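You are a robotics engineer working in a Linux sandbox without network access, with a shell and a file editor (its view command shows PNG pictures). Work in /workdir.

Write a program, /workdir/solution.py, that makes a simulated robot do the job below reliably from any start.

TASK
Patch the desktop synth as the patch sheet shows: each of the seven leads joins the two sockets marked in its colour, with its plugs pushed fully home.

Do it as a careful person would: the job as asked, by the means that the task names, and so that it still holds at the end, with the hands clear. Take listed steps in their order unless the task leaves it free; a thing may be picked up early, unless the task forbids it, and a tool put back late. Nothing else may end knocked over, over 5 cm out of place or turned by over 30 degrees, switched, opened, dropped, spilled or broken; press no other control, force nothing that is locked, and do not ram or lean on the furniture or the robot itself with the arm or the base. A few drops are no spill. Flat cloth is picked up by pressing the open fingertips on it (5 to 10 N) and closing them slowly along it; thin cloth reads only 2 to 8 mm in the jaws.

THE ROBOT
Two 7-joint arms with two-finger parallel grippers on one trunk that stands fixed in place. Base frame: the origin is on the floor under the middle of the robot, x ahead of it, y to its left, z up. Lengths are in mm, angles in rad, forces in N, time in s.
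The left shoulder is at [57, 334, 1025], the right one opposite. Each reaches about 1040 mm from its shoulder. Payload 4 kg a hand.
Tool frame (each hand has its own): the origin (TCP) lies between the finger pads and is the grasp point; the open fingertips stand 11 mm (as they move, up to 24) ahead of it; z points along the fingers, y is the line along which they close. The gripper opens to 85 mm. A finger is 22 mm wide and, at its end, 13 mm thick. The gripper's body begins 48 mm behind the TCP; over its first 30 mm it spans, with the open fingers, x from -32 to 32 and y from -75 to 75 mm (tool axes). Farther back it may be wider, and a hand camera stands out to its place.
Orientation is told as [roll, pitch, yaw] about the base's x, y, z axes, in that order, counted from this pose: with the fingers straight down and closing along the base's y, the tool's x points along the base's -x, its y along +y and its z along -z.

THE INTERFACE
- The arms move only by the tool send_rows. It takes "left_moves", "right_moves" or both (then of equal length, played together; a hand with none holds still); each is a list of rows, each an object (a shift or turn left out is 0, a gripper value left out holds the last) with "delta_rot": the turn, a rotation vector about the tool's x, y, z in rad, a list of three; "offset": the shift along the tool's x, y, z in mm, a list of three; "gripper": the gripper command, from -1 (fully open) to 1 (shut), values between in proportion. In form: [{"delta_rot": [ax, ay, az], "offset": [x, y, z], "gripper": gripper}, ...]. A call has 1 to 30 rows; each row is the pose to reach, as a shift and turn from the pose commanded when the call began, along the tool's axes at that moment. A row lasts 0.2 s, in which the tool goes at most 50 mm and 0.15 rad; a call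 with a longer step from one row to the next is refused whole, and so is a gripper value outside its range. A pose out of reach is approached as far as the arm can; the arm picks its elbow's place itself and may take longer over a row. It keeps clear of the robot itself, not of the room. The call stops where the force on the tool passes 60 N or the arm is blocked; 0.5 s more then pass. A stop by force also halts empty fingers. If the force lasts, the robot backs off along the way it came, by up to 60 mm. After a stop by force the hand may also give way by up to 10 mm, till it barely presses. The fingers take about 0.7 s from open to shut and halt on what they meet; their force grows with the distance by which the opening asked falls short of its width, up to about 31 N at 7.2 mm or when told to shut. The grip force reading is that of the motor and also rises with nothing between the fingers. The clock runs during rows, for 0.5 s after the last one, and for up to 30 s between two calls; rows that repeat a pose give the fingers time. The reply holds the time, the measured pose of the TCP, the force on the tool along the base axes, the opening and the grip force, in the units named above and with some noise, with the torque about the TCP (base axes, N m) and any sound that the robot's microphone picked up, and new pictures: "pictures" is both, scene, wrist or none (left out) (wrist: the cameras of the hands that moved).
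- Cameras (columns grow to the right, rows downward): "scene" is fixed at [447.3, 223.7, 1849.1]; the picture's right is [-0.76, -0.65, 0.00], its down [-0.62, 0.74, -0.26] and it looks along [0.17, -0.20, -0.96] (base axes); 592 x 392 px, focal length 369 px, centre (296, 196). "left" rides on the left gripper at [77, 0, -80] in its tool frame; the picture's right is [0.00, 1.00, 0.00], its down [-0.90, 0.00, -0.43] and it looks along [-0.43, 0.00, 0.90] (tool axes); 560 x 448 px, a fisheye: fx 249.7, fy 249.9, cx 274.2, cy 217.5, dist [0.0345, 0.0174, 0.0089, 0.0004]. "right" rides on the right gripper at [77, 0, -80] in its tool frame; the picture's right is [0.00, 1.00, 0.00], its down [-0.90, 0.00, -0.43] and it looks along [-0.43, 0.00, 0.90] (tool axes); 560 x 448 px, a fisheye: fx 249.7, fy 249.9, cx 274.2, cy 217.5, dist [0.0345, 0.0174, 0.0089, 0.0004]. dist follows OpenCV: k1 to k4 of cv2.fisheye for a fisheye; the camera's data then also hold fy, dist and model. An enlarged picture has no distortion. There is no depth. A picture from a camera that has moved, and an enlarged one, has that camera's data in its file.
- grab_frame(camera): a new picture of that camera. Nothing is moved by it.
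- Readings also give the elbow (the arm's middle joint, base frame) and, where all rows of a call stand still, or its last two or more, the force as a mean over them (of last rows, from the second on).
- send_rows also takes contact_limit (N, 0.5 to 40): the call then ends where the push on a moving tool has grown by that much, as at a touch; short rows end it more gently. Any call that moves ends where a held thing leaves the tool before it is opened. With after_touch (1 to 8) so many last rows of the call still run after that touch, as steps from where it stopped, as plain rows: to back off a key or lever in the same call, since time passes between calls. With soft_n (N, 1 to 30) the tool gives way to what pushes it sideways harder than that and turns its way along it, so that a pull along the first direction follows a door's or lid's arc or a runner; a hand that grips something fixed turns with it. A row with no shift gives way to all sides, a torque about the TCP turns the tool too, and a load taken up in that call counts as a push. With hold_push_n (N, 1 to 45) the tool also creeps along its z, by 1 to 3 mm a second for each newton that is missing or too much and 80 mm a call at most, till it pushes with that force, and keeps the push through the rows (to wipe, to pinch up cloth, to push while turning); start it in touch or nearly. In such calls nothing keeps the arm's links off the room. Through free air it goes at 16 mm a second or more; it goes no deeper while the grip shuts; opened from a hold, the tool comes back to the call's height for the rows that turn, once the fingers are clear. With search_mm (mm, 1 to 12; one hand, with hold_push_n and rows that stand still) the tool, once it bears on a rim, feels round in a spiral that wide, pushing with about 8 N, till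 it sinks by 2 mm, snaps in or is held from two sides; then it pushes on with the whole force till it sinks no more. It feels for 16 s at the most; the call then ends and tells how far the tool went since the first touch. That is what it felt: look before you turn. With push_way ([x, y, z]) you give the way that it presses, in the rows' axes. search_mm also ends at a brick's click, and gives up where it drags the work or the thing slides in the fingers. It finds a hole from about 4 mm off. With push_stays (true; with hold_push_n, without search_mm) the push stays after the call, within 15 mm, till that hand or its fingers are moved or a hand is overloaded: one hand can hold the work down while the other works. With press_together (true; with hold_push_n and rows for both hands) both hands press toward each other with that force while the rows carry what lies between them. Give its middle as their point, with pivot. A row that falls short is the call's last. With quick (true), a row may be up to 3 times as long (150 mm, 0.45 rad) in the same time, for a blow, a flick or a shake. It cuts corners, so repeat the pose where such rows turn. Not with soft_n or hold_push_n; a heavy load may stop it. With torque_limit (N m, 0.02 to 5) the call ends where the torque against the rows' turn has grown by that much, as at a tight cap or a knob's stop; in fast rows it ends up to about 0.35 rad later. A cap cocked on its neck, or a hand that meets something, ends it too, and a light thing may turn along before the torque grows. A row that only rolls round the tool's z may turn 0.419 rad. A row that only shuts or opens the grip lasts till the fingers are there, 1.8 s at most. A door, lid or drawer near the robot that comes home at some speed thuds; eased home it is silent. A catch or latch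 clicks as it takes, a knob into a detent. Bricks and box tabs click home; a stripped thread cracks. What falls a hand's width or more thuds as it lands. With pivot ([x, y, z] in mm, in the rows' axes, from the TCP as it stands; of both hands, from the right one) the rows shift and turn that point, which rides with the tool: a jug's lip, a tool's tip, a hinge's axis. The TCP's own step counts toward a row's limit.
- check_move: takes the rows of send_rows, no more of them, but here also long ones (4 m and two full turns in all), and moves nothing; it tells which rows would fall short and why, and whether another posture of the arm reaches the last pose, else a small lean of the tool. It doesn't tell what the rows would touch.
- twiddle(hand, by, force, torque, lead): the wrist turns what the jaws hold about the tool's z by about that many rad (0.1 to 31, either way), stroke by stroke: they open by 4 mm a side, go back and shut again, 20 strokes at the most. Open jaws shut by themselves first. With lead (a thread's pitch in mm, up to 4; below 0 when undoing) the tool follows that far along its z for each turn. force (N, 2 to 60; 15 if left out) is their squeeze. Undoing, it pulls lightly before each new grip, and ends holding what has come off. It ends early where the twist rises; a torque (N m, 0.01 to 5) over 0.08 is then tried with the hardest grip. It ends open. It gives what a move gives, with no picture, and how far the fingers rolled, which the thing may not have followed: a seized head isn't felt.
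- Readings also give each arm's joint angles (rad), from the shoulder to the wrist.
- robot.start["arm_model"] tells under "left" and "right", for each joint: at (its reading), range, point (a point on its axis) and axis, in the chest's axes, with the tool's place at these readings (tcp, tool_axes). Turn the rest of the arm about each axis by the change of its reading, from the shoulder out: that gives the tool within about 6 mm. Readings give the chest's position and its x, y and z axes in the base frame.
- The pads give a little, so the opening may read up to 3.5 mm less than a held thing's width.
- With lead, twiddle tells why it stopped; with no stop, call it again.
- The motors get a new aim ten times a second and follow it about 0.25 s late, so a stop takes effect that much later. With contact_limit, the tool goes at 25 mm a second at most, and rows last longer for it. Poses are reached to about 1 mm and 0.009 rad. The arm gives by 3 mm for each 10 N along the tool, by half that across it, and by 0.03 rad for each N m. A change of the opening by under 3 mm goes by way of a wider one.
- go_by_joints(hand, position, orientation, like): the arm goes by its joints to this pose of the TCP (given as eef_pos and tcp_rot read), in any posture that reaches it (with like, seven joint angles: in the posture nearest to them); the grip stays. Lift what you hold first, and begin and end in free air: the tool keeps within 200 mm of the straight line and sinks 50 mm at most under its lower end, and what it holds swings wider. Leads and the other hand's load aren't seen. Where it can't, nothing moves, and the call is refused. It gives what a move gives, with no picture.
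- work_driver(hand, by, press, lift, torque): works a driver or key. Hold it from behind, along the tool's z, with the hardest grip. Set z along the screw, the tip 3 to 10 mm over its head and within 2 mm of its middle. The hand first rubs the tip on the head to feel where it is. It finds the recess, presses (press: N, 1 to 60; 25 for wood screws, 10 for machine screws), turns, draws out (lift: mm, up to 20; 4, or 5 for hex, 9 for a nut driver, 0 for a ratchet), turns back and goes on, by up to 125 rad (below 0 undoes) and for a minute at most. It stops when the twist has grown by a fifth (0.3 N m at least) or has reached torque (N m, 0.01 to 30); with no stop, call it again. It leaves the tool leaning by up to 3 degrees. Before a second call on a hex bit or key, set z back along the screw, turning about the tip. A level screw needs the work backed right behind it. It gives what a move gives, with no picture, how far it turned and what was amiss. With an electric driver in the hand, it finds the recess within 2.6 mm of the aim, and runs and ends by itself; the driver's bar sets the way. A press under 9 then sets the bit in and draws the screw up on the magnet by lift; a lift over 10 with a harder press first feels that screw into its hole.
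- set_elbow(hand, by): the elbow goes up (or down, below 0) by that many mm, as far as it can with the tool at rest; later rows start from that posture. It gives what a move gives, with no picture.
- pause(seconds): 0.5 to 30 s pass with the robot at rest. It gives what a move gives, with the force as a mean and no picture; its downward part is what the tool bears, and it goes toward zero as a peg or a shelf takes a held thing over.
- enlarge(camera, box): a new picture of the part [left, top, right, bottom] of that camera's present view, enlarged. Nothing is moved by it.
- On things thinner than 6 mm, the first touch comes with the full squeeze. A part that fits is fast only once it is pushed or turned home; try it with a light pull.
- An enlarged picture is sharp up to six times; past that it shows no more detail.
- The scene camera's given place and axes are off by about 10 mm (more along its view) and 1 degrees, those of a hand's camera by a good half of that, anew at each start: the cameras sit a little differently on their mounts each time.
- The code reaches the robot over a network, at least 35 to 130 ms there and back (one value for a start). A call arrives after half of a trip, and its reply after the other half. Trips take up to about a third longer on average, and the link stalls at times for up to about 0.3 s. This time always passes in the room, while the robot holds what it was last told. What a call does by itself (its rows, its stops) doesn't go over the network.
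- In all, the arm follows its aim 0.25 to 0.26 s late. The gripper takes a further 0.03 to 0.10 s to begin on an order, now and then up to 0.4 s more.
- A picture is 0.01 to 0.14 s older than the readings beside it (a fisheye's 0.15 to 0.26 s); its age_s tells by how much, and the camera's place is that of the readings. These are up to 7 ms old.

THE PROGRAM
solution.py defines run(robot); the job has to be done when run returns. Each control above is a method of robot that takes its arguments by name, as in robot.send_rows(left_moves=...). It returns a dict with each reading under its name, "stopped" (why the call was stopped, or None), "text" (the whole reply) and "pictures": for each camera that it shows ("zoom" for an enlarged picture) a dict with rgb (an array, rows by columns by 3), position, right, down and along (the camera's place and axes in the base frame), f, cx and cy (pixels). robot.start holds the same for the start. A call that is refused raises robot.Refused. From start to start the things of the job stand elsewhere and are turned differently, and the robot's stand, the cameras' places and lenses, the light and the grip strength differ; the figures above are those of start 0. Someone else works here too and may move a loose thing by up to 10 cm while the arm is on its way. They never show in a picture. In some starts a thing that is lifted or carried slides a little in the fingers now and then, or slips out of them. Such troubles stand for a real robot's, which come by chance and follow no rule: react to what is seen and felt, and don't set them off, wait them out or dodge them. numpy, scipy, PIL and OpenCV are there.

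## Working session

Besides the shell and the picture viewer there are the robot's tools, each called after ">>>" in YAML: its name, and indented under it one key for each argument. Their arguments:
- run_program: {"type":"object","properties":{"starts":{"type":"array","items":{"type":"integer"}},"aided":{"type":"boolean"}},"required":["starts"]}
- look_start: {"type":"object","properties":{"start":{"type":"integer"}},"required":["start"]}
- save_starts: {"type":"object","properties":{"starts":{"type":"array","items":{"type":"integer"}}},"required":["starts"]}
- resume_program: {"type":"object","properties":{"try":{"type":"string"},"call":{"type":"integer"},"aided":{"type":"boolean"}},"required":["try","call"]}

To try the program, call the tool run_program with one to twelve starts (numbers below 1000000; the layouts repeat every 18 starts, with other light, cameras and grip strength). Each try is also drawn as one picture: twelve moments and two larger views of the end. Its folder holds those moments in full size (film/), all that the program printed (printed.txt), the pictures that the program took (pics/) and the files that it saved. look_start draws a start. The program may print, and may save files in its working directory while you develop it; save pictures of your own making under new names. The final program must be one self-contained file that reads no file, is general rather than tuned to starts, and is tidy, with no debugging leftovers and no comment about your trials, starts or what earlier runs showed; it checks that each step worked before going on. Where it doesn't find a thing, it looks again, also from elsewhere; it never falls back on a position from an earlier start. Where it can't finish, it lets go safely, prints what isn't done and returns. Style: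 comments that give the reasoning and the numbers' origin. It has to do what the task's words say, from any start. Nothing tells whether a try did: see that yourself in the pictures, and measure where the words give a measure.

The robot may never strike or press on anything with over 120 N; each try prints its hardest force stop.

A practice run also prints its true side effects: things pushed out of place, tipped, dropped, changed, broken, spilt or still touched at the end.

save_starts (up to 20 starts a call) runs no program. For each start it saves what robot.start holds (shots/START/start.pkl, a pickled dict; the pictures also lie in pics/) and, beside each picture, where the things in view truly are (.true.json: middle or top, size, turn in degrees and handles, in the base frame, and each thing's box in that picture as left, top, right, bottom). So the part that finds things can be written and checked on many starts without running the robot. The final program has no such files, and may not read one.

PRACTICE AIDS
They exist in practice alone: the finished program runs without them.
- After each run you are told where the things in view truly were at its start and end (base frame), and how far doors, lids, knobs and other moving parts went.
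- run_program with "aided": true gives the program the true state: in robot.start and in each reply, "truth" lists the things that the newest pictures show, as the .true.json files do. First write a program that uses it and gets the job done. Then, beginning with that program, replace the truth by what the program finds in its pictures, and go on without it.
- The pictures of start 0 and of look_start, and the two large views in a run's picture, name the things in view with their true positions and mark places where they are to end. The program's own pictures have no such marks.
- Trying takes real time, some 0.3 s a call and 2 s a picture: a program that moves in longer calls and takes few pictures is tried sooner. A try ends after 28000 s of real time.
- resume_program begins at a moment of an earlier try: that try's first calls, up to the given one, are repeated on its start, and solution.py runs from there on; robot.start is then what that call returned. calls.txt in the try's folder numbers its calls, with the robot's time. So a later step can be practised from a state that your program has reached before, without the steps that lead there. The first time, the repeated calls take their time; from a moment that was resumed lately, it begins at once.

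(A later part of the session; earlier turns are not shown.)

```bash
cd /workdir; cat dev/p7_hand.py
```

```text
# --------------------------------------------------------------------------- taking leads

# The closed pads reach from 14 mm behind the TCP to 23.5 mm ahead of it and are 22 mm wide.
PAD_CORNER = np.array([11.0, 0.0, 23.5])
PAD_AT = np.array([0.0, 0.0, 15.0])        # where an upright plug's axis crosses the pads
PAD_ON = -26.0                             # that place on the plug: the fingertips end 13 mm above the socket
PICK_HEIGHT = 25.0                         # TCP over the desk: the fingertips stay 1.5 mm clear of it
BARREL_WIDTHS = (12.0, 15.3)               # readings with nothing but a barrel in the jaws
HANG_HEIGHT = 170.0                        # shoulder of a dangling plug over the desk: the fingers that
#                                            take it stay above the loops of the leads that are plugged in
CARRY_HEIGHT = 110.0                       # shoulder over the sockets: the pin passes over the other plugs
LANE = -103.0                              # the free strip in front of the synth, from the grid's middle


class Handler(Survey):
    """Plugs lie with their pins toward the robot, and no grasp on the desk holds them so that they can
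    be stood upright over the synth. So one hand lifts a lead, the other takes the plug that dangles,
    and the first lets go and takes its own plug anew as it dangles."""

    def __init__(self, robot):
        super().__init__(robot)
        self.held = {}                     # hand: its plug in the tool frame; score 0 marks a doubtful hold
        self.tried = []                    # places where a grasp on the desk has been tried

    # ---- what the hands hold

    def has_barrel(self, h):
        return BARREL_WIDTHS[0] < self.opening(h) < BARREL_WIDTHS[1]

    def close_on(self, h, plug):
        self.grip(h, 0)
        if not self.has_barrel(h):
            raise Trouble(f"the {h} jaws closed to {self.opening(h)} mm, not on a barrel")
        p, R = self.poses[h]
        local = plug.moved(R.T, -R.T @ p)
        self.held[h] = Plug(local.at * [1, 0, 1], local.way * [1, 0, 1], 1.0)     # the pads centre it

    def let_go(self, h, opening):
        self.grip(h, opening)
        self.held.pop(h, None)

    def check_holds(self, colour):
        """The opening tells whether a plug has slid on to its thin end or out of the jaws."""
        for h in list(self.held):
            if not 1.0 < self.opening(h) < 25:
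                log('LOST', h)
                self.lying[colour] = [Plug(np.r_[self.poses[h][0][:2], self.room.desk], UP)]
                del self.held[h]
            elif not self.has_barrel(h):
                self.held[h].score = 0.0

    def pitch(self, h):
        """Degrees between the fingers and the held plug; 90 or -90 as picked from the desk."""
        return np.degrees(np.arctan2(*self.held[h].way[[0, 2]]))

    def well_held(self, h):
        """At a usable angle, with 10 mm of barrel between the pads and the fingertips behind the collar."""
        if h not in self.held or not self.held[h].score:
            return False
        plug = self.held[h]
        gripped = np.all(abs(plug.point(np.arange(BARREL, COLLAR))) < PAD_CORNER + [0, 5, 0], 1).sum()
        return 24 < self.pitch(h) < 54 and gripped >= 10 and (PAD_CORNER - plug.at) @ plug.way < COLLAR

    def plug_in_hand(self, h):
        p, R = self.poses[h]
        return self.held[h].moved(R, p)

    def holding(self, h, at, heading, tilt=0.0):
        """The pose that puts the held plug's shoulder at `at`, upright or with its tail tilted ahead."""
        R = tool_axes(self.pitch(h) - tilt, heading)
        return at - R @ self.held[h].at, R

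    def in_lane(self, y, height):
        x0, y0, _, yaw = self.room.synth
        return np.array([x0 + LANE - np.clip(y - y0, -190, 190) * np.tan(yaw), y, self.room.desk + height])

    def back_off(self, h, distance):
        p, R = self.poses[h]
        self.shift(h, p - distance * R[:, 2], speed=70)

    # ---- picking a lead up

    def crowding(self, view, plug):
        """How much of other leads, or of its own cable, lies where the fingers would close."""
        s, t = np.meshgrid(np.arange(-33, -6, 1.5), np.r_[-32:-9:1.5, 10:33:1.5])
        places = plug.point(s) + t[..., None] * np.cross(UP, plug.way) - 4 * UP
        taken = view.sample(sum(colour_map(view, colour) for colour in COLOURS), places)
        return float(np.mean(taken * np.where(abs(t) < 20, 1.5, 0.6)))

    def pick_pose(self, plug, roll):
        tail = np.degrees(np.arctan2(-plug.way[1], -plug.way[0]))
        return np.r_[plug.point(MIDDLE)[:2], self.room.desk + PICK_HEIGHT], tool_axes(0, tail, roll)

    def best_grasp(self, view, plugs):
        options = []
        for plug, h, roll in itertools.product(plugs, HANDS, (0, 180)):
            p, R = self.pick_pose(plug, roll)
            cost, q = self.posture(h, p + 120 * UP, R, other=(), stay=0.01)
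            if cost < UNFIT:
                low = self.arms[h].track(q[None], p, R)[-1]
                parts = (cost, self.burden(h, low, (), hand_gap=-12)[0], 25 * self.crowding(view, plug),
                         3 * (1 - plug.score), roll / 400, max(0, -SIDE[h] * (p[1] - self.room.synth[1])) / 150,
                         3 * sum(np.linalg.norm(p - place) < 15 for place in self.tried))
                log('   grasp', P3(p), h, roll, P3(parts, 2))
                options.append((sum(parts), len(options), h, plug, roll, q))
        if not options or min(options)[0] >= UNFIT:
            raise Trouble("no plug of the lead can be grasped where it lies")
        return min(options)[2:]

    def see_lying(self, colour):
        """A fresh look at a lead on the desk; if it is not where it was last seen, the desk is searched."""
        y0 = self.room.synth[1]
        spots = [("right", 600, y0 - 100), ("left", 600, y0 + 130), ("left", 670, y0 + 380),
                 ("right", 670, max(y0 - 350, self.room.walls[0] + 190)), ("left", 700, y0 + 620)]
        last = self.lying[colour][0].at[1] if self.lying.get(colour) else y0
        spots.sort(key=lambda spot: abs(spot[2] - last))
        for spot in [None] + spots:
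            if spot:
                self.lying[colour] = []
                self.scan(*spot, [colour])
            if self.lying.get(colour):
                middle = np.mean([plug.point(-30) for plug in self.lying[colour]], axis=0)
                h = "left" if middle[1] > y0 - 20 else "right"
                self.rest(OTHER[h])
                self.open_wide(h)
                if self.view_from(h, middle, 300, (5, 15), (20, 35, 50), above=0.25):
                    view = self.look(h, corners(middle, 115, 115, 0))
                    self.lying[colour] = self.plugs_on_desk(view, colour)
                    if self.lying[colour]:
                        return view
        raise Trouble(f"the {colour} lead was not found")

    def pick(self, colour):
        """Take one plug from the desk, from straight above, and lift it."""
        view = self.see_lying(colour)
        h, chosen, roll, q = self.best_grasp(view, self.lying[colour])
        p, R = self.pick_pose(chosen, roll)
        self.tried.append(p)
        self.rest(OTHER[h])
        self.grip(h, 36)                   # narrow enough to pass the plug that lies 44 mm beside it
        self.jump(h, p + 120 * UP, R, q)
        view = self.look(h, corners(chosen.point(-25), 65, 65, 0))
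        near = [plug for plug in self.plugs_on_desk(view, colour) if abs(plug.way @ chosen.way) > 0.9
                and np.linalg.norm(plug.point(MIDDLE) - chosen.point(MIDDLE)) < 20]
        if not near:
            raise Trouble(f"the {colour} plug is no longer where it was")
        plug = near[0]
        p, R = self.pick_pose(plug.pointed(plug.way * np.sign(plug.way @ chosen.way)), roll)
        self.place(h, p + 22 * UP, R)
        self.shift(h, p, R, contact_limit=8)
        try:
            if self.poses[h][0][2] > p[2] + 5:
                raise Trouble(f"the {h} fingers met something beside the {colour} plug")
            self.close_on(h, plug)
        except Trouble:
            self.grip(h, 36)
            self.thread({h: (p + 120 * UP, R)})
            raise
        self.thread({h: (p + 120 * UP, R)})

    # ---- from hand to hand

    def lean_pose(self, h, p, lean, heading):
        """A pose with the held plug's tail toward the heading, whichever way round it was picked."""
        return p, tool_axes(lean, heading, 180 * (self.pitch(h) < 0))

    # The cable leaves the held plug's tail and droops. How far out and how far down
    # the free plug then hangs was measured in pictures.

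    def lift_pose(self, h, y):
        """A pose, with the wrist clear of the wall, in which the lead hangs just free of the desk at y."""
        heading = -SIDE[h] * 75
        return self.lean_pose(h, self.in_lane(y, 350) - 78 * level(np.radians(heading)), 10, heading)

    def hang_pose(self, h):
        """The pose from which the free plug dangles over the lane, in front of the robot's middle."""
        heading = -SIDE[h] * 75
        spot = self.in_lane(0, HANG_HEIGHT) - 89 * level(np.radians(heading))
        if abs(self.pitch(h)) > 65:
            return self.lean_pose(h, spot + 250 * UP, 30, heading)
        return self.holding(h, spot + 195 * UP, heading, tilt=25)

    def over_synth(self, h):
        x, y, _ = self.room.to_synth(self.plug_in_hand(h).at)
        return x > SYNTH_BOX[0] - 10 and abs(y) < SYNTH_BOX[2] + 10

    def swing_to(self, h, p, R):
        """Straight, if the elbow allows it: that keeps a hanging lead the calmest."""
        if self.swivel_for(h, p, R) < 12:
            self.travel({h: (p, R)}, speed=100)
        else:
            self.jump(h, p, R)

    def bring_to_lane(self, h):
        """Raise the lead till it hangs free before it is carried along the desk."""
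        here, R = self.poses[h]
        stop = np.clip(here[1] - SIDE[h] * 40, self.room.walls[0] + 240, 520)
        if self.over_synth(h):
            self.thread({h: (np.r_[here[:2] - 70 * R[:2, 2], self.room.desk + 340], R)})
            self.thread({h: self.hang_pose(h)})
            return
        if SIDE[h] * stop > 40 and here[2] < self.room.desk + 180:
            self.swing_to(h, *self.lift_pose(h, stop))
        self.swing_to(h, *self.hang_pose(h))

    def see_hanging(self, h, colour, guess, margin, plane=None):
        """The dangling plug and the line of sight to it. One picture hardly tells the lean toward the
        camera, so the `plane` in which a picture from the side showed the plug is used too."""
        view = self.look(h, guess.box(margin))
        origin = guess.point(MIDDLE)
        normal = unit((origin - view.at) * [1, 1, 0])
        ways = [turn(angle * normal) @ -UP for angle in np.radians([-24, -12, 0, 12, 24])]
        found = find_plugs(view, colour, origin, normal, ways, depths=np.linspace(-1, 1, 7) * 1.3 * margin,
                           allowed=lambda places: np.linalg.norm(places - origin, axis=1) < 2.2 * margin + 20)[:3]
        if plane is not None:              # where the colour is drowned by the background, the edges still show
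            found.append(Plug(guess.at, guess.way, 0.55))
        fits = []
        for plug in found:
            fit = fit_plug(view, plug, lambda at, way: way[:2] / 0.1)
            if plane is not None:
                way = np.cross(plane, across(view.at, fit.at, fit.way)[0])
                fit = fit_plug(view, fit.pointed(way * -np.sign(way[2])),
                               lambda at, way: np.r_[way[:2] / 0.1, way @ plane / 0.008])
            fits.append(fit)
        log('  hanging', h, [(P3(f.point(PAD_ON)), P3(f.way), round(float(p.score), 2), round(float(f.score), 2)) for p, f in zip(found, fits)], truth(self, colour))
        scores = [plug.score + fit.score for plug, fit in zip(found, fits)]
        if not found or max(scores) < 1.15:
            return None, None
        fit = fits[np.argmax(scores)]
        return fit, unit(fit.point(PAD_ON) - view.at)

    def watch_hanging(self, h, colour, lean, attempt):
        """Watch from above and from the outer side, with the wood behind the plug, till it hangs still."""
        guess = Plug(self.in_lane(0, HANG_HEIGHT), -UP)
        heading = self.heading(h, guess.at, 22)
        back, aside, above, margin = ((50, 125, 180, 55), (85, 115, 195, 75), (70, 105, 120, 90))[attempt % 3]
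        self.jump(h, guess.point(PAD_ON) + turn(np.radians(heading) * UP) @ [-back, SIDE[h] * aside, above],
                  tool_axes(lean, heading))
        last = None
        for pause in (1.0, 0.7, 1.2, 1.7, 2.2, 2.7):
            self.wait(pause)
            plug, sight = self.see_hanging(h, colour, last or guess, 30 if last else margin)
            if not plug and not last:
                return None, None
            if plug and last:
                plane = unit(np.cross(sight, plug.way))
                if abs((plug.point([TIP, RELIEF]) - last.point([TIP, RELIEF])) @ plane).max() < 1.5:
                    return plug, plane
            last = plug
        raise Trouble(f"the dangling {colour} plug does not keep still")

    def take(self, h, colour, lean, plug, plane):
        """Grasp the dangling plug with leaning fingers, the camera below them."""
        heading = self.heading(h, self.in_lane(0, 0), 22)
        ahead = level(np.radians(heading))
        self.travel({h: (plug.point(PAD_ON) - 55 * ahead + 135 * UP, tool_axes(lean, heading))}, opening=56)
        seen, sight = self.see_hanging(h, colour, plug, 25, plane)
        # This picture and the one from the side give the distance better than the plug's size in it does.
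        farther = (plug.point(PAD_ON) - seen.point(PAD_ON)) @ plane / (sight @ plane) if seen else np.inf
        log('  stereo', round(farther, 1))
        if abs(farther) > 12:
            raise Trouble(f"two pictures of the dangling {colour} plug disagree")
        plug = seen.moved(np.eye(3), 0.85 * farther * sight)
        for more in (0, 5, 10):
            # The cable keeps some of its bend. Where that bows toward the hand, the pin points ahead,
            # and the hand has to lean farther or its body would push the cable away.
            bow = np.degrees(np.arcsin(np.clip(plug.way @ ahead, -0.2, 0.2)))
            R = tool_axes(min(lean + more + max(0.4 * bow, 0), 50) + bow, heading)
            self.travel({h: (plug.point(PAD_ON) - R @ PAD_AT, R)}, speed=70)
            seen, sight = self.see_hanging(h, colour, plug, 20, plane)
            moved = seen.point(PAD_ON) - plug.point(PAD_ON) if seen else np.zeros(3)
            log('  moved', P3(moved @ turn(np.radians(heading) * UP)), 'bow', round(bow))
            if np.linalg.norm(moved) < 5:
                if seen:
                    plug = seen.moved(np.eye(3), -0.5 * (moved @ sight) * sight)
                return self.close_on(h, plug)
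            self.back_off(h, 40)
            self.wait(2.0)
        raise Trouble(f"the dangling {colour} plug moves away from the {h} hand")

    def take_dangling(self, colour, leans, attempt):
        (holder,) = self.held
        h = OTHER[holder]
        if np.linalg.norm(self.poses[holder][0] - self.hang_pose(holder)[0]) > 30:
            self.rest(h)
            self.bring_to_lane(holder)
        self.open_wide(h)
        for k in range(3):
            plug, plane = self.watch_hanging(h, colour, leans[h], attempt + k)
            if plug:
                break
        else:
            self.check_holds(colour)
            self.put_down(colour)
            raise Trouble(f"no {colour} plug was seen dangling")
        try:
            self.take(h, colour, leans[h], plug, plane)
        except Trouble:
            self.grip(h, 56)
            self.back_off(h, 70)
            raise

    def carry(self, y):
        """Both hands, each with a plug, side by side over the lane."""
        goals = {h: self.holding(h, self.in_lane(y + SIDE[h] * 62, PANEL_HEIGHT + CARRY_HEIGHT + 30),
                                 self.heading(h, self.in_lane(y, 0), 22)) for h in HANDS}
        (self.thread if any(map(self.over_synth, HANDS)) else self.travel)(goals)

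    def release_to_dangle(self, h):
        """Bring the plug to where it will hang from the other hand, so that it swings little, and open."""
        if any(map(self.over_synth, HANDS)):
            self.carry(np.mean([self.poses[k][0][1] for k in HANDS]))
        heading = self.heading(h, self.in_lane(0, 0), 25)
        p, R = self.lean_pose(h, self.in_lane(0, HANG_HEIGHT + 45) - 15 * level(np.radians(heading)), 35, heading)
        self.travel({h: (p - 18 * R[:, 2], R), OTHER[h]: self.hang_pose(OTHER[h])}, speed=90)
        self.let_go(h, 85)
        self.back_off(h, 60)

    def put_down(self, colour):
        """Lay the lead that is in the hands beside the synth, or in front of it if one plug is in."""
        if len(self.held) == 2:
            self.release_to_dangle(max(HANDS, key=lambda h: abs(self.pitch(h))))
        for h in list(self.held):
            self.rest(OTHER[h])
            if colour in self.seated.values():
                low = self.in_lane(self.poses[h][0][1], PICK_HEIGHT)
                self.thread({h: (np.r_[low[:2], self.poses[h][0][2]], self.poses[h][1])})
            else:
                self.bring_to_lane(h)
                p, R = self.lift_pose(h, max(self.room.synth[1] + SIDE[h] * 290, self.room.walls[0] + 240))
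                self.swing_to(h, p, R)
                low = np.array([p[0] + 90, p[1], self.room.desk + PICK_HEIGHT + 3])
                self.travel({h: (low + 70 * UP, R)}, speed=80)
            self.shift(h, low, contact_limit=4)
            self.lying[colour] = [Plug(low, UP)]
            self.let_go(h, 40)
            self.leave(h)
```

```bash
cd /workdir; cat dev/p8_job.py
```

```text
# --------------------------------------------------------------------------- plugging in

ENTRY_DEPTH = 13.0                         # the pin slides freely for 19 mm, then meets the contact spring
PUSHES = (26.0, 36.0)                      # N; the spring gives at about 15 N
HOME = 2.5                                 # mm over the socket up to which a picture counts a plug as home
# Places (ahead, aside) at which the pin is tried. The funnel takes a pin that is 3 mm off,
# and what is least sure is the pin's distance from the camera.
TOUCHES = ((0, 0), (3, 0), (-3, 0), (6, 0), (-6, 0), (0, 3), (0, -3), (9, 0), (-9, 0))


class Patcher(Handler):
    """Plugs the leads in, one plug after the other, and puts right what went wrong on the way."""

    def __init__(self, robot):
        super().__init__(robot)
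        self.synth_in_doubt = False        # whether to look for the synth before the next step
        self.synth_checked = False         # whether that was done since a pin last touched it

    # ---- planning

    def sockets_of(self, colour):
        """Each hand serves the socket on its side."""
        return dict(zip(HANDS, sorted(self.patch[colour], key=lambda k: -self.sockets()[k][1])))

    def lead_order(self):
        """The sheet leaves the order free. Leads are taken before other loops droop over them,
        and the hands pass over as few plugs as may be."""
        places, costs = self.sockets(), {}
        for early, late in itertools.permutations(COLOURS, 2):
            lying = [plug.at for plug in self.lying.get(late, [])]
            gap = min([np.linalg.norm(at - places[j]) for at in lying for j in self.patch[early]], default=np.inf)
            costs[early, late] = (5.0 * any(abs(self.room.to_synth(at)[1]) < SYNTH_BOX[2] for at in lying)
                                  + 3 * np.clip((220 - gap) / 80, 0, 1))
            for (h, k), j in itertools.product(self.sockets_of(late).items(), self.patch[early]):
                back, aside, _ = (places[k] - places[j]) @ turn(-SIDE[h] * 0.7 * UP)
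                costs[early, late] += (10 < back < 130) * np.exp(-(aside / 28) ** 2)
        return min(itertools.permutations(COLOURS),
                   key=lambda order: sum(costs[pair] for pair in itertools.combinations(order, 2)))

    def plan_socket(self, h, k):
        """(lean, heading) for a socket. Steep fingers clear the plugs in front best, but with less than
        38 degrees the gripper's body touches the plug's cable; far sockets need more lean."""
        socket, options = self.sockets()[k], []
        for lean, inward in itertools.product((38, 41, 44, 47, 50), (15, 22, 30, 40)):
            heading = self.heading(h, socket, inward)
            R = tool_axes(lean, heading)
            p = socket - PAD_ON * UP - R @ PAD_AT
            cost = max(self.posture(h, p + [8, -SIDE[h] * 5, z], R, other=(), stay=0)[0] for z in (0, CARRY_HEIGHT))
            options.append((cost + 0.04 * (lean - 38) + 0.01 * abs(-SIDE[h] * heading - 40), lean, heading))
        if min(options)[0] >= UNFIT:
            raise Trouble(f"the {h} hand cannot reach the socket at {socket.round()}")
        return min(options)[1:]

    # ---- looking

    def check_synth(self):
        empty = [h for h in HANDS if h not in self.held]
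        if empty:
            h = min(empty, key=lambda h: -SIDE[h] * self.room.synth[1])
            for k in empty:
                self.rest(k)
        else:
            h = HANDS[int(self.room.synth[1] > self.poses["left"][0][1] - 60)]
            self.carry(np.clip(self.room.synth[1], -100, 100))
        self.follow_synth(h)
        self.synth_in_doubt, self.synth_checked = False, True

    def measure_in_hand(self, h, colour, view):
        """The plug may have slid between the pads. Along its axis that shows clearly; toward the camera
        only a large slide does, and its pitch is left as it was seen from two sides."""
        p, R = view.tool_pose()
        old = self.held[h]
        frame = np.array([old.way, np.cross([0, 1, 0], old.way), [0, 1, 0]])
        slides = np.array(list(itertools.product(np.arange(-14, 14.1), np.arange(-9, 9.1, 1.5), [0])))
        scores = pattern_scores(view, colour, (old.point(MIDDLE) + slides @ frame) @ R.T + p,
                                np.tile(R @ old.way, (len(slides), 1)))
        slid = old.moved(np.eye(3), slides[np.argmax(scores - np.sum((slides / [40, 20, 1]) ** 2, 1))] @ frame)
        fits = []
        for start, spread in ((old, 0.15), (slid, 1.5)):
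            def prior(at, way):
                return np.r_[frame @ ((at - p) @ R - start.at * [1, 0, 1]) / [3, spread, 1], (way @ R - old.way) / 0.005]
            fit = fit_plug(view, start.moved(R, p), prior, lambda points: behind_fingers(view.at, (p, R), points))
            fits.append(fit.moved(R.T, -R.T @ p))
        log('  in hand', h, P3(old.at), round(self.pitch(h)), '->', [(P3(frame @ (k.at - old.at)), round(float(k.score), 2)) for k in fits], truth(self, colour))
        fit = fits[int(fits[1].score > fits[0].score + 0.2 and np.linalg.norm(fits[1].at - old.at) > 3)]
        if fit.score > 0.5:
            self.held[h] = Plug(fit.at, old.way, old.score)

    def socket_offset(self, view, socket):
        """Where this picture has the nearby rings, against the survey; None if neither they nor
        the plugs around them are where they should be."""
        sockets = self.sockets()
        near = [k for k in range(16) if np.linalg.norm(sockets[k] - socket) < 95]
        free = [k for k in near if k not in self.seated]
        offsets = [view.on_level(uv, socket[2]) - sockets[free[i]] for i, uv in ring_pixels(view, sockets[free]).items()]
        plugs = [pattern_scores(view, self.seated[k], sockets[[k]] - MIDDLE * UP, -UP[None])[0]
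                 for k in near if k in self.seated]
        log('  rings', [P3(o[:2]) for o in offsets], P3(plugs + [0], 2))
        if offsets:
            return np.median(offsets, axis=0)
        return np.zeros(3) if max(plugs, default=0) > 0.7 else None

    def standing_height(self, view, colour, socket, expected=0.0):
        """How far a plug's shoulder stands over this socket; None if no plug is seen upright there."""
        tries = np.array(list(itertools.product((-1, 0, 1), (-1, 0, 1), np.arange(-4, 28, 0.5))))
        scores = pattern_scores(view, colour, socket + tries - MIDDLE * UP, np.tile(-UP, (len(tries), 1)))
        fits = [fit_plug(view, Plug(socket + start, -UP),
                         lambda at, way: np.r_[(at - socket)[:2] / 0.4, way[:2] / 0.005],
                         lambda points: points[..., 2] < socket[2] + 1)
                for start in (expected * UP, tries[scores > scores.max() - 0.02].mean(0))]
        log('  standing', colour, round(float(scores.max()), 2), P3(tries[scores > scores.max() - 0.02].mean(0)), [(P3(f.at - socket), round(float(f.score), 2)) for f in fits], truth(self, colour))
        fit = fits[int(fits[1].score > fits[0].score + 0.08)]
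        return fit.at[2] - socket[2] if fit.score > 0.5 and scores.max() > 0.25 else None

    # ---- one plug

    def depth(self, h, socket):
        return socket[2] - self.plug_in_hand(h).point(TIP)[2]

    def sink(self, h, distance, step, limit):
        """Straight down in short rows, till the force stops it."""
        down = self.poses[h][1].T @ -UP
        rows = [{"offset": (k * down).tolist()} for k in np.linspace(0, distance, int(abs(distance) / step) + 2)[1:]]
        return self.note(self.robot.send_rows(**{h + "_moves": rows}, contact_limit=limit))

    def enter(self, h, aim, heading):
        """Find the hole by light touches."""
        p, R = self.holding(h, aim + (TIP + 5) * UP, heading)
        if self.shift(h, p, R, contact_limit=8)["stopped"]:
            p[2] = self.poses[h][0][2] + 5
        for ahead, aside in TOUCHES:
            spot = p + turn(np.radians(heading) * UP) @ [ahead, aside, 0]
            if not self.has_barrel(h) or self.depth(h, aim) < -20:
                break
            if np.linalg.norm((self.poses[h][0] - spot)[:2]) > 0.8:
                self.place(h, spot, R)
            self.sink(h, ENTRY_DEPTH - self.depth(h, aim), 2.5, 7)
            log('  entered', ahead, aside, P3(self.plug_in_hand(h).at - aim), P3(self.force(h)))
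            if self.depth(h, aim) > 7 and self.has_barrel(h):
                return True
            self.shift(h, spot, speed=40)
        return False

    def grasp_standing(self, h, plug, lean, heading):
        R = tool_axes(lean, heading)
        self.place(h, plug.point(PAD_ON) - R @ PAD_AT, R)
        self.close_on(h, plug)

    def press_home(self, h, colour, socket, lean, heading):
        """Push till the plug snaps in, and let go. A plug that is held askew jams;
        then the fingers take it anew as it stands in the socket."""
        snapped = False
        for attempt in range(3):
            for push in PUSHES:
                # The arm yields 0.7 mm for each newton, so the rows go far enough to build the force up.
                reply = self.sink(h, TIP - self.depth(h, socket) + 0.7 * push + 14, 3.0, push)
                snapped |= "snap" in reply.get("heard", "")
                log('  pushed', h, colour, P3(self.plug_in_hand(h).at - socket), P3(self.force(h)), 'snap', snapped, 'pitch', round(self.pitch(h)), 'heading', round(heading))
                if self.depth(h, socket) < ENTRY_DEPTH:
                    return False
                if snapped or self.depth(h, socket) > TIP + 3:
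                    break
            felt = max(TIP - self.depth(h, socket), 0)
            self.let_go(h, 28)
            if snapped and felt < HOME:
                return True
            seen = self.standing_height(self.look(h, Plug(socket, -UP).box(14)), colour, socket, felt)
            if snapped and seen is None or seen is not None and seen < HOME and (snapped or attempt):
                return True
            self.grasp_standing(h, Plug(socket + max(felt if seen is None else seen, 0) * UP, -UP), lean, heading)
        return False

    def lift_out(self, h, socket, heading):
        """Straight up: the spring lets go at 15 N, and the synth's weight holds it down."""
        if self.depth(h, socket) > -3:
            self.sink(h, -self.depth(h, socket) - 25, 3.0, 40)
        if self.depth(h, socket) > -3:
            raise Trouble("the plug does not come out of its socket")
        self.thread({h: self.holding(h, socket + CARRY_HEIGHT * UP, heading)})

    def insert(self, h, colour, k, lean, heading):
        socket = self.sockets()[k]
        view = self.look(h, np.vstack([self.plug_in_hand(h).box(12), corners(socket, 40, 70, 0)]))
        offset = self.socket_offset(view, socket)
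        if (offset is None or np.linalg.norm(offset) > 3) and not self.synth_checked:
            self.synth_in_doubt = True
            raise Trouble("the sockets are not seen where they were")
        aim = socket if offset is None else socket + offset
        self.measure_in_hand(h, colour, view)
        if not self.well_held(h):
            raise Trouble(f"the {colour} plug has slid in the {h} jaws")
        self.synth_checked = False
        if not (self.enter(h, aim, heading) and self.press_home(h, colour, aim, lean, heading)):
            self.synth_in_doubt, self.held[h].score = True, 0.0
            self.lift_out(h, socket, heading)
            raise Trouble(f"the {colour} plug did not go into its socket")
        self.seated[k] = colour
        self.leave(h)

    def reach_standing(self, h, colour, k, lean, heading):
        """Grasp a plug that stands in a socket."""
        socket, R = self.sockets()[k], tool_axes(lean, heading)
        p = socket - PAD_ON * UP - R @ PAD_AT
        if self.among_cables(h):
            self.leave(h)
        self.grip(h, 28)
        self.jump(h, p - 150 * R[:, 2] + 20 * UP, R)
        self.thread({h: (p - 45 * R[:, 2], R)})
        height = self.standing_height(self.look(h, Plug(socket, -UP).box(16)), colour, socket) or 0.0
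        try:
            if self.shift(h, p + height * UP, R, contact_limit=8)["stopped"]:
                raise Trouble(f"the {h} fingers met something beside the {colour} plug")
            self.grasp_standing(h, Plug(socket + height * UP, -UP), lean, heading)
        except Trouble:
            if self.opening(h) < 1.0:      # the socket is empty
                del self.seated[k]
            self.grip(h, 28)
            self.leave(h)
            raise

    # ---- one lead

    def beside(self, h, socket, heading):
        """Where a hand waits with its plug while the other one works at `socket`: the hands need
        115 mm between them, and the cable reaches that far."""
        return self.holding(h, socket + [-15, SIDE[h] * 118, CARRY_HEIGHT], heading)

    def plug_in(self, colour, hands, sockets, plans):
        """Plug the next plug in; with two to go, the hand that waits is the one nearer the robot's middle."""
        spots = {h: self.sockets()[k] for h, k in sockets.items()}
        h = hands[0] if len(hands) == 1 else HANDS[int(spots["left"][1] + spots["right"][1] > 0)]
        goals = {h: self.holding(h, spots[h] + CARRY_HEIGHT * UP, plans[h][1])}
        if len(hands) == 1:
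            self.rest(OTHER[h])
        else:
            goals[OTHER[h]] = self.beside(OTHER[h], spots[h], plans[OTHER[h]][1])
            if not all(map(self.over_synth, HANDS)):
                self.carry(0.8 * np.mean([p[1] for p, _ in goals.values()]))
        self.thread(goals)
        self.insert(h, colour, sockets[h], *plans[h])

    def unplug(self, h, colour, sockets, plans):
        """The lead's other plug was lost or is badly held; this one is drawn to get at it again."""
        other, socket = OTHER[h], self.sockets()[sockets[h]]
        if other in self.held:
            self.thread({other: self.beside(other, socket, plans[other][1])})
        else:
            self.rest(other)
        self.reach_standing(h, colour, sockets[h], *plans[h])
        del self.seated[sockets[h]]
        self.lift_out(h, socket, plans[h][1])

    def next_step(self, colour, to_go, attempt):
        """Take whatever step the lead's present state calls for."""
        if self.synth_in_doubt:
            self.check_synth()
        sockets = self.sockets_of(colour)
        plans = {h: self.plan_socket(h, k) for h, k in sockets.items()}
        unready = [h for h in to_go if not self.well_held(h)]
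        if not unready:
            self.plug_in(colour, to_go, sockets, plans)
        elif len(to_go) == 1:
            self.unplug(OTHER[to_go[0]], colour, sockets, plans)
        elif not self.held:
            self.pick(colour)
        elif len(self.held) == 1:
            self.take_dangling(colour, {h: plans[h][0] for h in HANDS}, attempt)
        else:
            self.release_to_dangle(max(unready, key=lambda h: abs(self.pitch(h))))

    def patch_lead(self, colour):
        """Go on till both plugs are home, or leave the lead for a later round."""
        log('LEAD', colour, self.sockets_of(colour), 't', self.state['time'])
        self.tried, self.synth_in_doubt, troubles = [], True, 0
        for _ in range(50):
            self.check_holds(colour)
            to_go = [h for h, k in self.sockets_of(colour).items() if k not in self.seated]
            if not to_go or troubles > 8:
                break
            try:
                self.next_step(colour, to_go, troubles)
            except Trouble as trouble:
                troubles += 1
                log('TROUBLE', colour, trouble, 't', self.state['time'])
                self.wait(0.8)             # jaws that have lost their plug take that long to shut
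        self.put_down(colour)

    # ---- the whole patch

    def inspect(self):
        """Look at the plugs from up to four sides. One that is gone from its socket is struck off;
        those that stand proud are returned."""
        doubts, proud, gone = set(self.seated), set(), set()
        self.check_synth()
        for h, aside, inward in (("left", 70, (0, 15)), ("right", -70, (0, 15)),
                                 ("left", -50, (35, 25)), ("right", 50, (35, 25))):
            if not doubts:
                break
            self.rest(OTHER[h])
            self.open_wide(h)
            if self.view_from(h, self.room.synth[:3] + [0, aside, 20], 290, (20, 28), inward):
                view = self.look(h, corners(self.room.synth[:3] + 25 * UP, 40, 165, 25))
                for k in sorted(doubts):
                    height = self.standing_height(view, self.seated[k], self.sockets()[k])
                    if height is not None:
                        (doubts.discard if height < HOME else proud.add)(k)
                    elif ring_pixels(view, self.sockets()[[k]]):
                        gone.add(k)
        log('INSPECT doubts', doubts, 'proud', proud, 'gone', gone)
        for k in doubts & gone - proud:
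            del self.seated[k]
        return sorted(doubts & proud)

    def press_again(self, k):
        colour = self.seated[k]
        (h,) = [h for h, socket in self.sockets_of(colour).items() if socket == k]
        plan = self.plan_socket(h, k)
        self.rest(OTHER[h])
        self.reach_standing(h, colour, k, *plan)
        self.press_home(h, colour, self.sockets()[k], *plan)
        self.let_go(h, 28)
        self.leave(h)

    def open_leads(self):
        return [colour for colour in COLOURS if list(self.seated.values()).count(colour) < 2]

    def patch_all(self):
        """Returns the sockets in which a plug was last seen standing proud."""
        order = self.lead_order()
        log('ORDER', order)
        for _ in range(3):
            for colour in order:
                if colour in self.open_leads():
                    self.patch_lead(colour)
            proud = self.inspect()
            if not proud and not self.open_leads():
                break
            for k in proud:
                try:
                    self.press_again(k)
                except Trouble as trouble:
                    log('TROUBLE', k, trouble, 't', self.state['time'])
        return proud
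```

```bash
cd /workdir; cat dev/p3_view.py dev/p4_plug.py
```

```text
# --------------------------------------------------------------------------- pictures

# A hand camera's nominal place and axes (columns: right, down, along) in the tool frame.
CAMERA_AT = np.array([77.0, 0.0, -80.0])
CAMERA_AXES = np.array([[0, -0.9024, -0.4309], [1, 0, 0], [0, -0.4309, 0.9024]])


class Mount:
    """What has been learnt about one camera: how it really sits, and its colour cast."""

    def __init__(self):
        self.error = np.zeros(6)           # shift (mm) and turn (1/100 rad) in the camera's axes
        self.cast = np.zeros(2)            # what a grey thing reads in `chroma`


class View:
    """One picture with its camera; pixel middles are at whole numbers."""

    def __init__(self, data, mount):
        self.rgb, self.mount, self.colours = data["rgb"], mount, {}
        self.given_at = np.asarray(data["position"], float)
        self.given_axes = Rotation.from_matrix(
            np.column_stack([data["right"], data["down"], data["along"]])).as_matrix()
        self.f = np.array([data["f"], data.get("fy", data["f"])])
        self.centre = np.array([data["cx"], data["cy"]]) - 0.5
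        self.dist = data.get("dist")
        self.update()

    def update(self):
        self.at = self.given_at + self.given_axes @ self.mount.error[:3]
        self.axes = self.given_axes @ turn(self.mount.error[3:] / 100)

    def tool_pose(self):
        R = self.given_axes @ Rotation.from_matrix(CAMERA_AXES).as_matrix().T
        return self.given_at - R @ CAMERA_AT, R

    def project(self, P):
        d = (np.asarray(P, float) - self.at) @ self.axes
        if self.dist is None:
            return self.centre + self.f * d[..., :2] / np.maximum(d[..., 2:], 1e-3)
        angle = np.arctan2(np.hypot(d[..., :1], d[..., 1:2]), d[..., 2:])
        bent = angle * (1 + sum(k * angle ** (2 * i + 2) for i, k in enumerate(self.dist)))
        return self.centre + self.f * bent * unit(d[..., :2])

    def rays(self, uv):
        """Lines of sight of an enlarged (undistorted) picture."""
        xy = (np.asarray(uv, float) - self.centre) / self.f
        return unit(np.concatenate([xy, np.ones_like(xy[..., :1])], -1)) @ self.axes.T

    def on_level(self, uv, z):
        d = self.rays(uv)
        return self.at + d * (z - self.at[2]) / d[..., 2:]

    def sees(self, P, border=2):
        uv = self.project(P)
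        return np.all((uv > border) & (uv < np.array(self.rgb.shape[1::-1]) - 1 - border), -1)

    def sample(self, image, P):
        """Values of `image` (laid out like the picture) at a 2-D array of points."""
        uv = np.clip(self.project(P), -10, 1e4).astype(np.float32)
        return cv2.remap(image, uv[..., 0], uv[..., 1], cv2.INTER_LINEAR)

    def log_grey(self):
        return np.log(self.rgb.astype(np.float32).mean(-1) + 12)


def level_grid(x0, x1, y0, y1, z, step):
    x, y = np.meshgrid(np.arange(x0, x1, step), np.arange(y0, y1, step), indexing="ij")
    return np.stack([x, y, np.full_like(x, z, dtype=float)], -1)


def camera_pose(target, distance, R, above=0.0):
    """TCP from which the camera has `target` that far away, `above` rad over its axis."""
    sight = R @ CAMERA_AXES @ [0, -np.sin(above), np.cos(above)]
    return np.asarray(target, float) - distance * sight - R @ CAMERA_AT


# --------------------------------------------------------------------------- the sockets

def find_sockets(view, z, region, scales, seated):
    """Best match of the 2 x 8 grid of bright rings, with the plugs that are `seated` in it:
    (score from 0 to 1, the synth's pose, the 16 places)."""
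    points = level_grid(*region, z, 1.0)
    grey = view.sample(view.log_grey(), points)
    radius = np.hypot(*np.mgrid[-11:12, -11:12])
    ring = np.clip(np.minimum(radius - 3.2, 8.6 - radius), 0, 1).astype(np.float32)
    match = cv2.matchTemplate(np.pad(grey, 11, mode="edge"), ring, cv2.TM_CCOEFF_NORMED)
    match = np.clip(np.nan_to_num(match), 0, 1) ** 2 * view.sees(points, 8)
    maps = {None: cv2.GaussianBlur(cv2.dilate(match, np.ones((3, 3))), (0, 0), 1.0)}
    for colour in set(seated.values()):    # a plug's colour begins just over the ring and reaches up from it
        below, foot, top = (cv2.blur(view.sample(colour_map(view, colour), points + height * UP), (7, 7))
                            for height in (-6, 2, 28))
        maps[colour] = 0.7 * (1 - below) * foot * top
    (rows, cols), pad = match.shape, 180
    padded, best = [np.pad(maps[seated.get(k)], pad) for k in range(16)], (-1.0, None, None)
    for yaw, scale in itertools.product(np.radians(np.arange(-30, 31)), scales):
        steps = np.round(socket_grid(np.array([0, 0, 0, yaw]), scale)[:, :2]).astype(int) + pad
        total = sum(image[a:a + rows:2, b:b + cols:2] for image, (a, b) in zip(padded, steps)) / 16
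        if total.max() > best[0]:
            i, j = np.unravel_index(total.argmax(), total.shape)
            pose = np.r_[points[2 * i, 2 * j], yaw]
            best = (total.max(), pose, socket_grid(pose, scale))
    return best


def ring_pixel(view, grey, guess):
    """Middle of the socket ring near `guess`, from its outer edge; None if it is hidden."""
    angles = np.arange(40) * np.pi / 20
    spokes = np.column_stack([np.cos(angles), np.sin(angles), np.zeros(40)])
    terms = np.column_stack([spokes[:, :2], np.ones(40)])
    middle = np.array(guess, float)
    for near, far in ((5, 12), (6, 10.5), (6.5, 10)):
        radii = np.arange(near, far, 0.125)
        points = middle + spokes[:, None] * radii[:, None]
        if not view.sees(points).all():
            return None
        fall = -ndimage.gaussian_filter1d(view.sample(grey, points), 4, order=1, mode="nearest")
        peak = fall.argmax(1)
        weight = np.clip(fall.max(1) / 0.02, 0, 1) * (peak > 0) * (peak < len(radii) - 1)
        if (weight > 0.5).sum() < 26:
            return None
        w = weight
        for _ in range(4):
            fit = np.linalg.lstsq(terms * w[:, None], radii[peak] * w, rcond=None)[0]
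            miss = radii[peak] - terms @ fit
            w = weight / np.hypot(1, miss / 0.3)
        middle[:2] += fit[:2]
    return view.project(middle) if np.median(abs(miss)) < 0.3 and 7.3 < fit[2] < 8.9 else None


def ring_pixels(view, guesses):
    grey = view.log_grey()
    found = {i: ring_pixel(view, grey, guess) for i, guess in enumerate(guesses)}
    return {i: uv for i, uv in found.items() if uv is not None}


def adjust(sightings, synth, mounts):
    """Fit the synth's pose and the cameras' mounting errors to all sightings of rings."""
    # Priors: a mount is off by some 6 mm and 0.01 rad; a ring is measured to 0.3 mm, but the
    # rings of one picture share the error of the arm's pose, so they count for less.
    prior = np.tile([0.12, 0.12, 0.12, 0.7, 0.7, 0.7], len(mounts))

    def misses(x):
        for k, mount in enumerate(mounts):
            mount.error = x[4 + 6 * k:10 + 6 * k].copy()
        grid, out = socket_grid(x[:4]), [x[4:] * prior]
        for view, rings in sightings:
            view.update()
            seen = view.on_level(list(rings.values()), x[2])
            out.append((seen - grid[list(rings)])[:, :2].ravel())
        return np.concatenate(out)

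    start = np.concatenate([synth] + [mount.error for mount in mounts])
    x = least_squares(misses, start, loss="soft_l1", f_scale=0.6).x
    return x[:4], np.sqrt(np.mean(misses(x)[len(prior):] ** 2))


# --------------------------------------------------------------------------- colours

# Each colour as a line from pale (with a highlight on it) to deep, in log(R/G), log(G/B).
# The desk's wood is the reference that takes a camera's colour cast out.
WOOD = np.array([0.22, 0.26])
TINTS = {"red": ((0.55, 0.03), (1.4, 0.0)), "yellow": ((0.12, 0.70), (0.2, 2.2)),
         "white": ((0.02, 0.02), (-0.04, -0.08)), "green": ((-0.42, 0.34), (-1.2, 0.75)),
         "blue": ((-0.16, -0.38), (-0.7, -0.9)), "orange": ((0.47, 0.56), (0.68, 1.25)),
         "purple": ((0.25, -0.45), (0.65, -1.15)), "wood": ((0.17, 0.20), (0.30, 0.35))}
COLOURS = [name for name in TINTS if name != "wood"]


def chroma(rgb):
    logs = np.log(np.asarray(rgb, np.float32) + 6)
    return logs[..., :2] - logs[..., 1:]


def colour_cast(view, desk_points):
    tint = chroma(view.sample(view.rgb, desk_points))[view.sees(desk_points)]
    return np.median(tint[tint.min(1) > 0.08], axis=0) - WOOD


def tint_gaps(tint):
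    """Distance from each entry of TINTS, stacked along a new first axis."""
    gaps = []
    for pale, deep in np.float32(list(TINTS.values())):
        line = deep - pale
        share = np.clip((tint - pale) @ line / (line @ line), 0, 1)
        gaps.append(np.linalg.norm(tint - pale - share[..., None] * line, axis=-1))
    return np.array(gaps)


def colour_map(view, colour):
    """For each pixel, from 0 to 1: how surely it has this colour."""
    if not view.colours:
        smooth = cv2.GaussianBlur(view.rgb.astype(np.float32), (0, 0), 1.0)
        gaps = tint_gaps(chroma(smooth) - view.mount.cast.astype(np.float32))
        weights = np.exp((gaps.min(0) - gaps) / 0.04)
        view.colours = dict(zip(TINTS, weights / weights.sum(0)))
        # White is a grey that is brighter than the wood around it.
        grey = np.log(smooth.mean(-1) + 12)
        wood = view.colours["wood"] + 1e-4
        around = cv2.blur(grey * wood, (151, 151)) / cv2.blur(wood, (151, 151))
        view.colours["grey"] = view.colours["white"]
        view.colours["white"] = view.colours["grey"] * np.clip((grey - around + 0.2) / 0.3, 0, 1)
    return view.colours[colour]


# --------------------------------------------------------------------------- plugs

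# A plug along its axis, from the shoulder that meets the socket: the pin's tip, and where the
# metal collar, the barrel and the conical strain relief end.
TIP, COLLAR, BARREL, RELIEF = 30.0, -4.0, -36.0, -46.0
MIDDLE = (COLLAR + BARREL) / 2
PIN_RADIUS, BARREL_RADIUS = 3.1, 7.0


class Plug:
    def __init__(self, at, way, score=0.0):
        self.at, self.way, self.score = np.array(at, float), unit(way), score

    def point(self, s):
        return self.at + np.multiply.outer(s, self.way)

    def box(self, margin):
        return np.concatenate([corners(self.point(s), margin, margin, margin) for s in (TIP, RELIEF)])

    def moved(self, R, shift=0.0):
        return Plug(R @ self.at + shift, R @ self.way, self.score)

    def pointed(self, way):
        """The plug turned to this direction about the middle of its barrel."""
        return Plug(self.point(MIDDLE) - MIDDLE * unit(way), way, self.score)


def across(eye, at, way):
    """Unit vectors square to a plug: sideways in the picture, and toward the camera."""
    side = unit(np.cross(way, eye - at))
    return side, np.cross(side, way)


def plug_pattern(colour):
    """Sample points (along, sideways, toward the camera) with weights: the barrel and the start
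    of the cable have the colour; what lies beside them and ahead of the barrel has not."""
    rows = []
    for along, sideways, radius, weight in (
            (np.arange(-34, -5, 4.0), (-5.2, -2, 2, 5.2), BARREL_RADIUS, 0.8),
            ((-40, -44, -49, -54), (-1, 1), 2.5, 0.2),
            (np.arange(-34, -5, 4.0), (-9.5, 9.5), 0, -0.7),
            ((-43, -47, -51), (-6.5, 6.5), 0, -0.35),
            ((4, 8, 12, 18), (-6, 6), 0, -0.35),
            ((36, 39, 42) if colour == "white" else (-2, 8, 12), (-1.5, 1.5), 7 if colour != "white" else 0, -0.3)):
        cells = list(itertools.product(along, sideways))
        rows += [(s, t, np.sqrt(max(radius ** 2 - t * t, 0)) if s < 0 else 0, weight / len(cells))
                 for s, t in cells]
    return np.array(rows)[:, :3], np.array(rows)[:, 3]


def pattern_scores(view, colour, middles, ways):
    """How well plugs with these barrel middles and directions match, up to 1."""
    local, weights = plug_pattern(colour)
    local = local - [MIDDLE, 0, 0]
    axes = np.stack([ways, *across(view.at, middles, ways)], 1)
    return view.sample(colour_map(view, colour), middles[:, None] + local @ axes) @ weights


def find_plugs(view, colour, origin, normal, ways, allowed=None, depths=(0.0,)):
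    """Plugs of one colour, best first. Their barrels are looked for in the plane through `origin`
    (or `depths` off it), pointing one of the `ways`; `allowed` tells which places may hold one."""
    share = colour_map(view, colour)
    scale = view.f[0] / np.linalg.norm(origin - view.at)           # pixels to the mm
    thick = ndimage.distance_transform_edt(cv2.GaussianBlur(share, (0, 0), 0.8 * scale) > 0.45)
    rows, cols = np.nonzero(thick[::2, ::2] > 2.0 * scale)
    thick, rays = thick[2 * rows, 2 * cols], view.rays(2 * np.column_stack([cols, rows]))
    reach = (origin - view.at) @ normal / (rays @ normal)
    places, thick = view.at + rays * reach[:, None], thick * reach / view.f[0]
    keep = (reach > 0) & (thick > 3.4) & (thick < 13)             # wider than a cable, no broad thing
    if allowed is not None:
        keep &= allowed(places)
    places, thick, plugs = places[keep], thick[keep], []
    first, second = np.linalg.svd([normal])[2][1:]
    for _ in range(60):
        if not len(places):
            break
        seed = places[abs(thick - BARREL_RADIUS).argmin()]
        far = np.linalg.norm(places - seed, axis=1) > 11
        places, thick = places[far], thick[far]
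        middle, options = seed, np.array(ways)
        for step, shifts in ((4.0, depths), (1.6, (0.0,)), (0.7, (0.0,))):
            middles = np.array([middle + step * (a * first + b * second) + c * unit(middle - view.at)
                                for a in range(-2, 3) for b in range(-2, 3) for c in shifts])
            scores = pattern_scores(view, colour, np.repeat(middles, len(options), 0),
                                    np.tile(options, (len(middles), 1)))
            i, j = divmod(scores.argmax(), len(options))
            middle, way = middles[i], options[j]
            options = np.array([turn(k * step * 0.015 * normal) @ way for k in range(-2, 3)])
            if scores.max() < 0.2:
                break
        plugs.append(Plug(middle - way * MIDDLE, way, scores.max()))
    best = []
    for plug in sorted(plugs, key=lambda plug: -plug.score):
        barrel = view.project(plug.point([-32, -20, -8]))[:, None]
        if plug.score > 0.35 and all(np.linalg.norm(barrel - view.project(
                other.point(np.arange(RELIEF, 0, 4))), axis=-1).min() > 8 * scale for other in best):
            best.append(plug)
    return best


def white_way_round(view, plug):
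    """A bright pin looks like a white cable, but it ends while the cable goes on."""
    middle = plug.point(BARREL / 2)
    spokes = turn(np.radians(np.arange(-45, 46, 1.5))[:, None] * UP) @ plug.way
    reach = np.array([[38], [43], [48]])[..., None] * spokes - BARREL / 2 * plug.way
    ahead, behind = (view.sample(colour_map(view, "white"), middle + sign * reach - 3 * UP).max(1).mean()
                     for sign in (1, -1))
    return Plug(plug.point(BARREL), -plug.way, plug.score) if ahead > behind + 0.25 else plug


def plug_edges(eye, at, way):
    """A plug's edges as seen from `eye`: rows of points, and the direction across each edge."""
    side, toward = across(eye, at, way)
    sight, gap = unit(eye - at), (eye - at) @ toward
    steps, points, normals = np.linspace(0, 1, 7)[:, None], [], []
    for a, b, radius in ((-34, -27, BARREL_RADIUS), (-25, -18, BARREL_RADIUS), (-14, -11, BARREL_RADIUS),
                         (-10, -8, BARREL_RADIUS), (-7, -5, BARREL_RADIUS), (7, 16, PIN_RADIUS),
                         (17, 26, PIN_RADIUS), (-45, -41, 3.25 + 0.55 * steps)):
        lean = np.mean(radius) / max(gap, 20)
        for sign in (-1, 1):
            rim = radius * (sign * np.sqrt(1 - lean ** 2) * side + lean * toward)
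            points.append(at + (a + (b - a) * steps) * way + rim)
            normals.append(sign * side)
    along = unit(way - sight * (sight @ way))
    # The barrel's end is told by its outline beside the relief: the far rim if seen from behind.
    rear = np.sign((eye - at) @ way - BARREL) * toward
    for s, radius, depth, angles in (
            (COLLAR, BARREL_RADIUS, toward, (steps - 0.5) * 1.4),
            (BARREL, BARREL_RADIUS, rear, np.sign(steps - 0.45) * 0.8 + (steps - 0.5) * 0.3),
            (TIP - PIN_RADIUS, PIN_RADIUS, along, (steps - 0.5) * 1.4)):
        points.append(at + s * way + radius * (np.sin(angles) * side + np.cos(angles) * depth))
        normals.append(along)
    return np.array(points), np.array(normals)


def behind_fingers(eye, pose, points):
    """Which points the closed fingers of a hand at `pose` hide or shade, seen from `eye`."""
    p, R = pose
    eye, rays = (eye - p) @ R, (points - eye) @ R + 1e-9
    hidden = False
    for finger in ([[-12, 6.3, -60], [12, 21, 24]], [[-12, -21, -60], [12, -6.3, 24]]):
        shares = np.sort([(corner - eye) / rays for corner in finger], axis=0)
        hidden = hidden | (shares[0].max(-1) < np.minimum(shares[1].min(-1), 1))
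    return hidden


def soften(misses):
    return np.sign(misses) * np.sqrt(np.log1p(misses ** 2))


def fit_plug(view, guess, prior, hidden=None):
    """Refine a plug's pose on its edges. `prior(at, way)` gives further misses, each divided by its
    spread; `hidden(points)` tells what cannot be seen. The score is the share of the edges that fit."""
    first, second = np.linalg.svd([guess.way])[2][1:]
    image = view.rgb.astype(np.float32)

    def pose(x):
        return guess.at + x[:3], unit(guess.way + (x[3] * first + x[4] * second) / 30)

    def edge_misses(x):
        uv = view.project(plug_edges(view.at, *pose(x))[0]).mean(1)
        return np.sum(uv * direction, 1) - wanted

    x = np.zeros(5)
    for reach in (2.2, 1.2, 0.7, 0.5):
        offsets = np.arange(-2 * reach - 0.6, 2 * reach + 0.61, 0.1)
        points, normals = plug_edges(view.at, *pose(x))
        strips = points[:, :, None] + offsets[:, None] * normals[:, None, None]
        profile = view.sample(image, strips.reshape(-1, len(offsets), 3)).reshape(strips.shape).mean(1)
        slope = np.linalg.norm(ndimage.gaussian_filter1d(profile, 2.0, axis=1, order=1, mode="nearest"), axis=-1)
        peak = np.clip((slope * np.exp(-0.5 * (offsets / reach) ** 2)).argmax(1), 3, len(offsets) - 4)
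        near = peak[:, None] + np.arange(-3, 4)
        power = np.take_along_axis(slope, near, 1)
        share = power - power.min(1, keepdims=True) + 1e-6
        middle = view.project(points).mean(1)
        step = view.project(points + normals[:, None]).mean(1) - middle
        direction = step / np.sum(step ** 2, 1, keepdims=True)             # pixels to mm across the edge
        wanted = np.sum(middle * direction, 1) + np.sum(offsets[near] * share, 1) / share.sum(1)
        shown = view.sees(points).all(1) & (True if hidden is None else hidden(points).mean(1) < 0.2)
        weight = np.clip(power.max(1) / 4, 0, 1) * shown
        wide = max(1.5, 5 * reach - 2)     # an edge that is far off is another thing's and counts little
        x = least_squares(lambda x: np.r_[prior(*pose(x)), wide * soften(weight * edge_misses(x) / 0.1 / wide)], x).x
    plug = Plug(*pose(x), np.sum(np.sqrt(weight) * (abs(edge_misses(x)) < 0.24)) / max(shown.sum(), 7))
    plug.misses, plug.weights = edge_misses(x), weight  # log
    return plug
```

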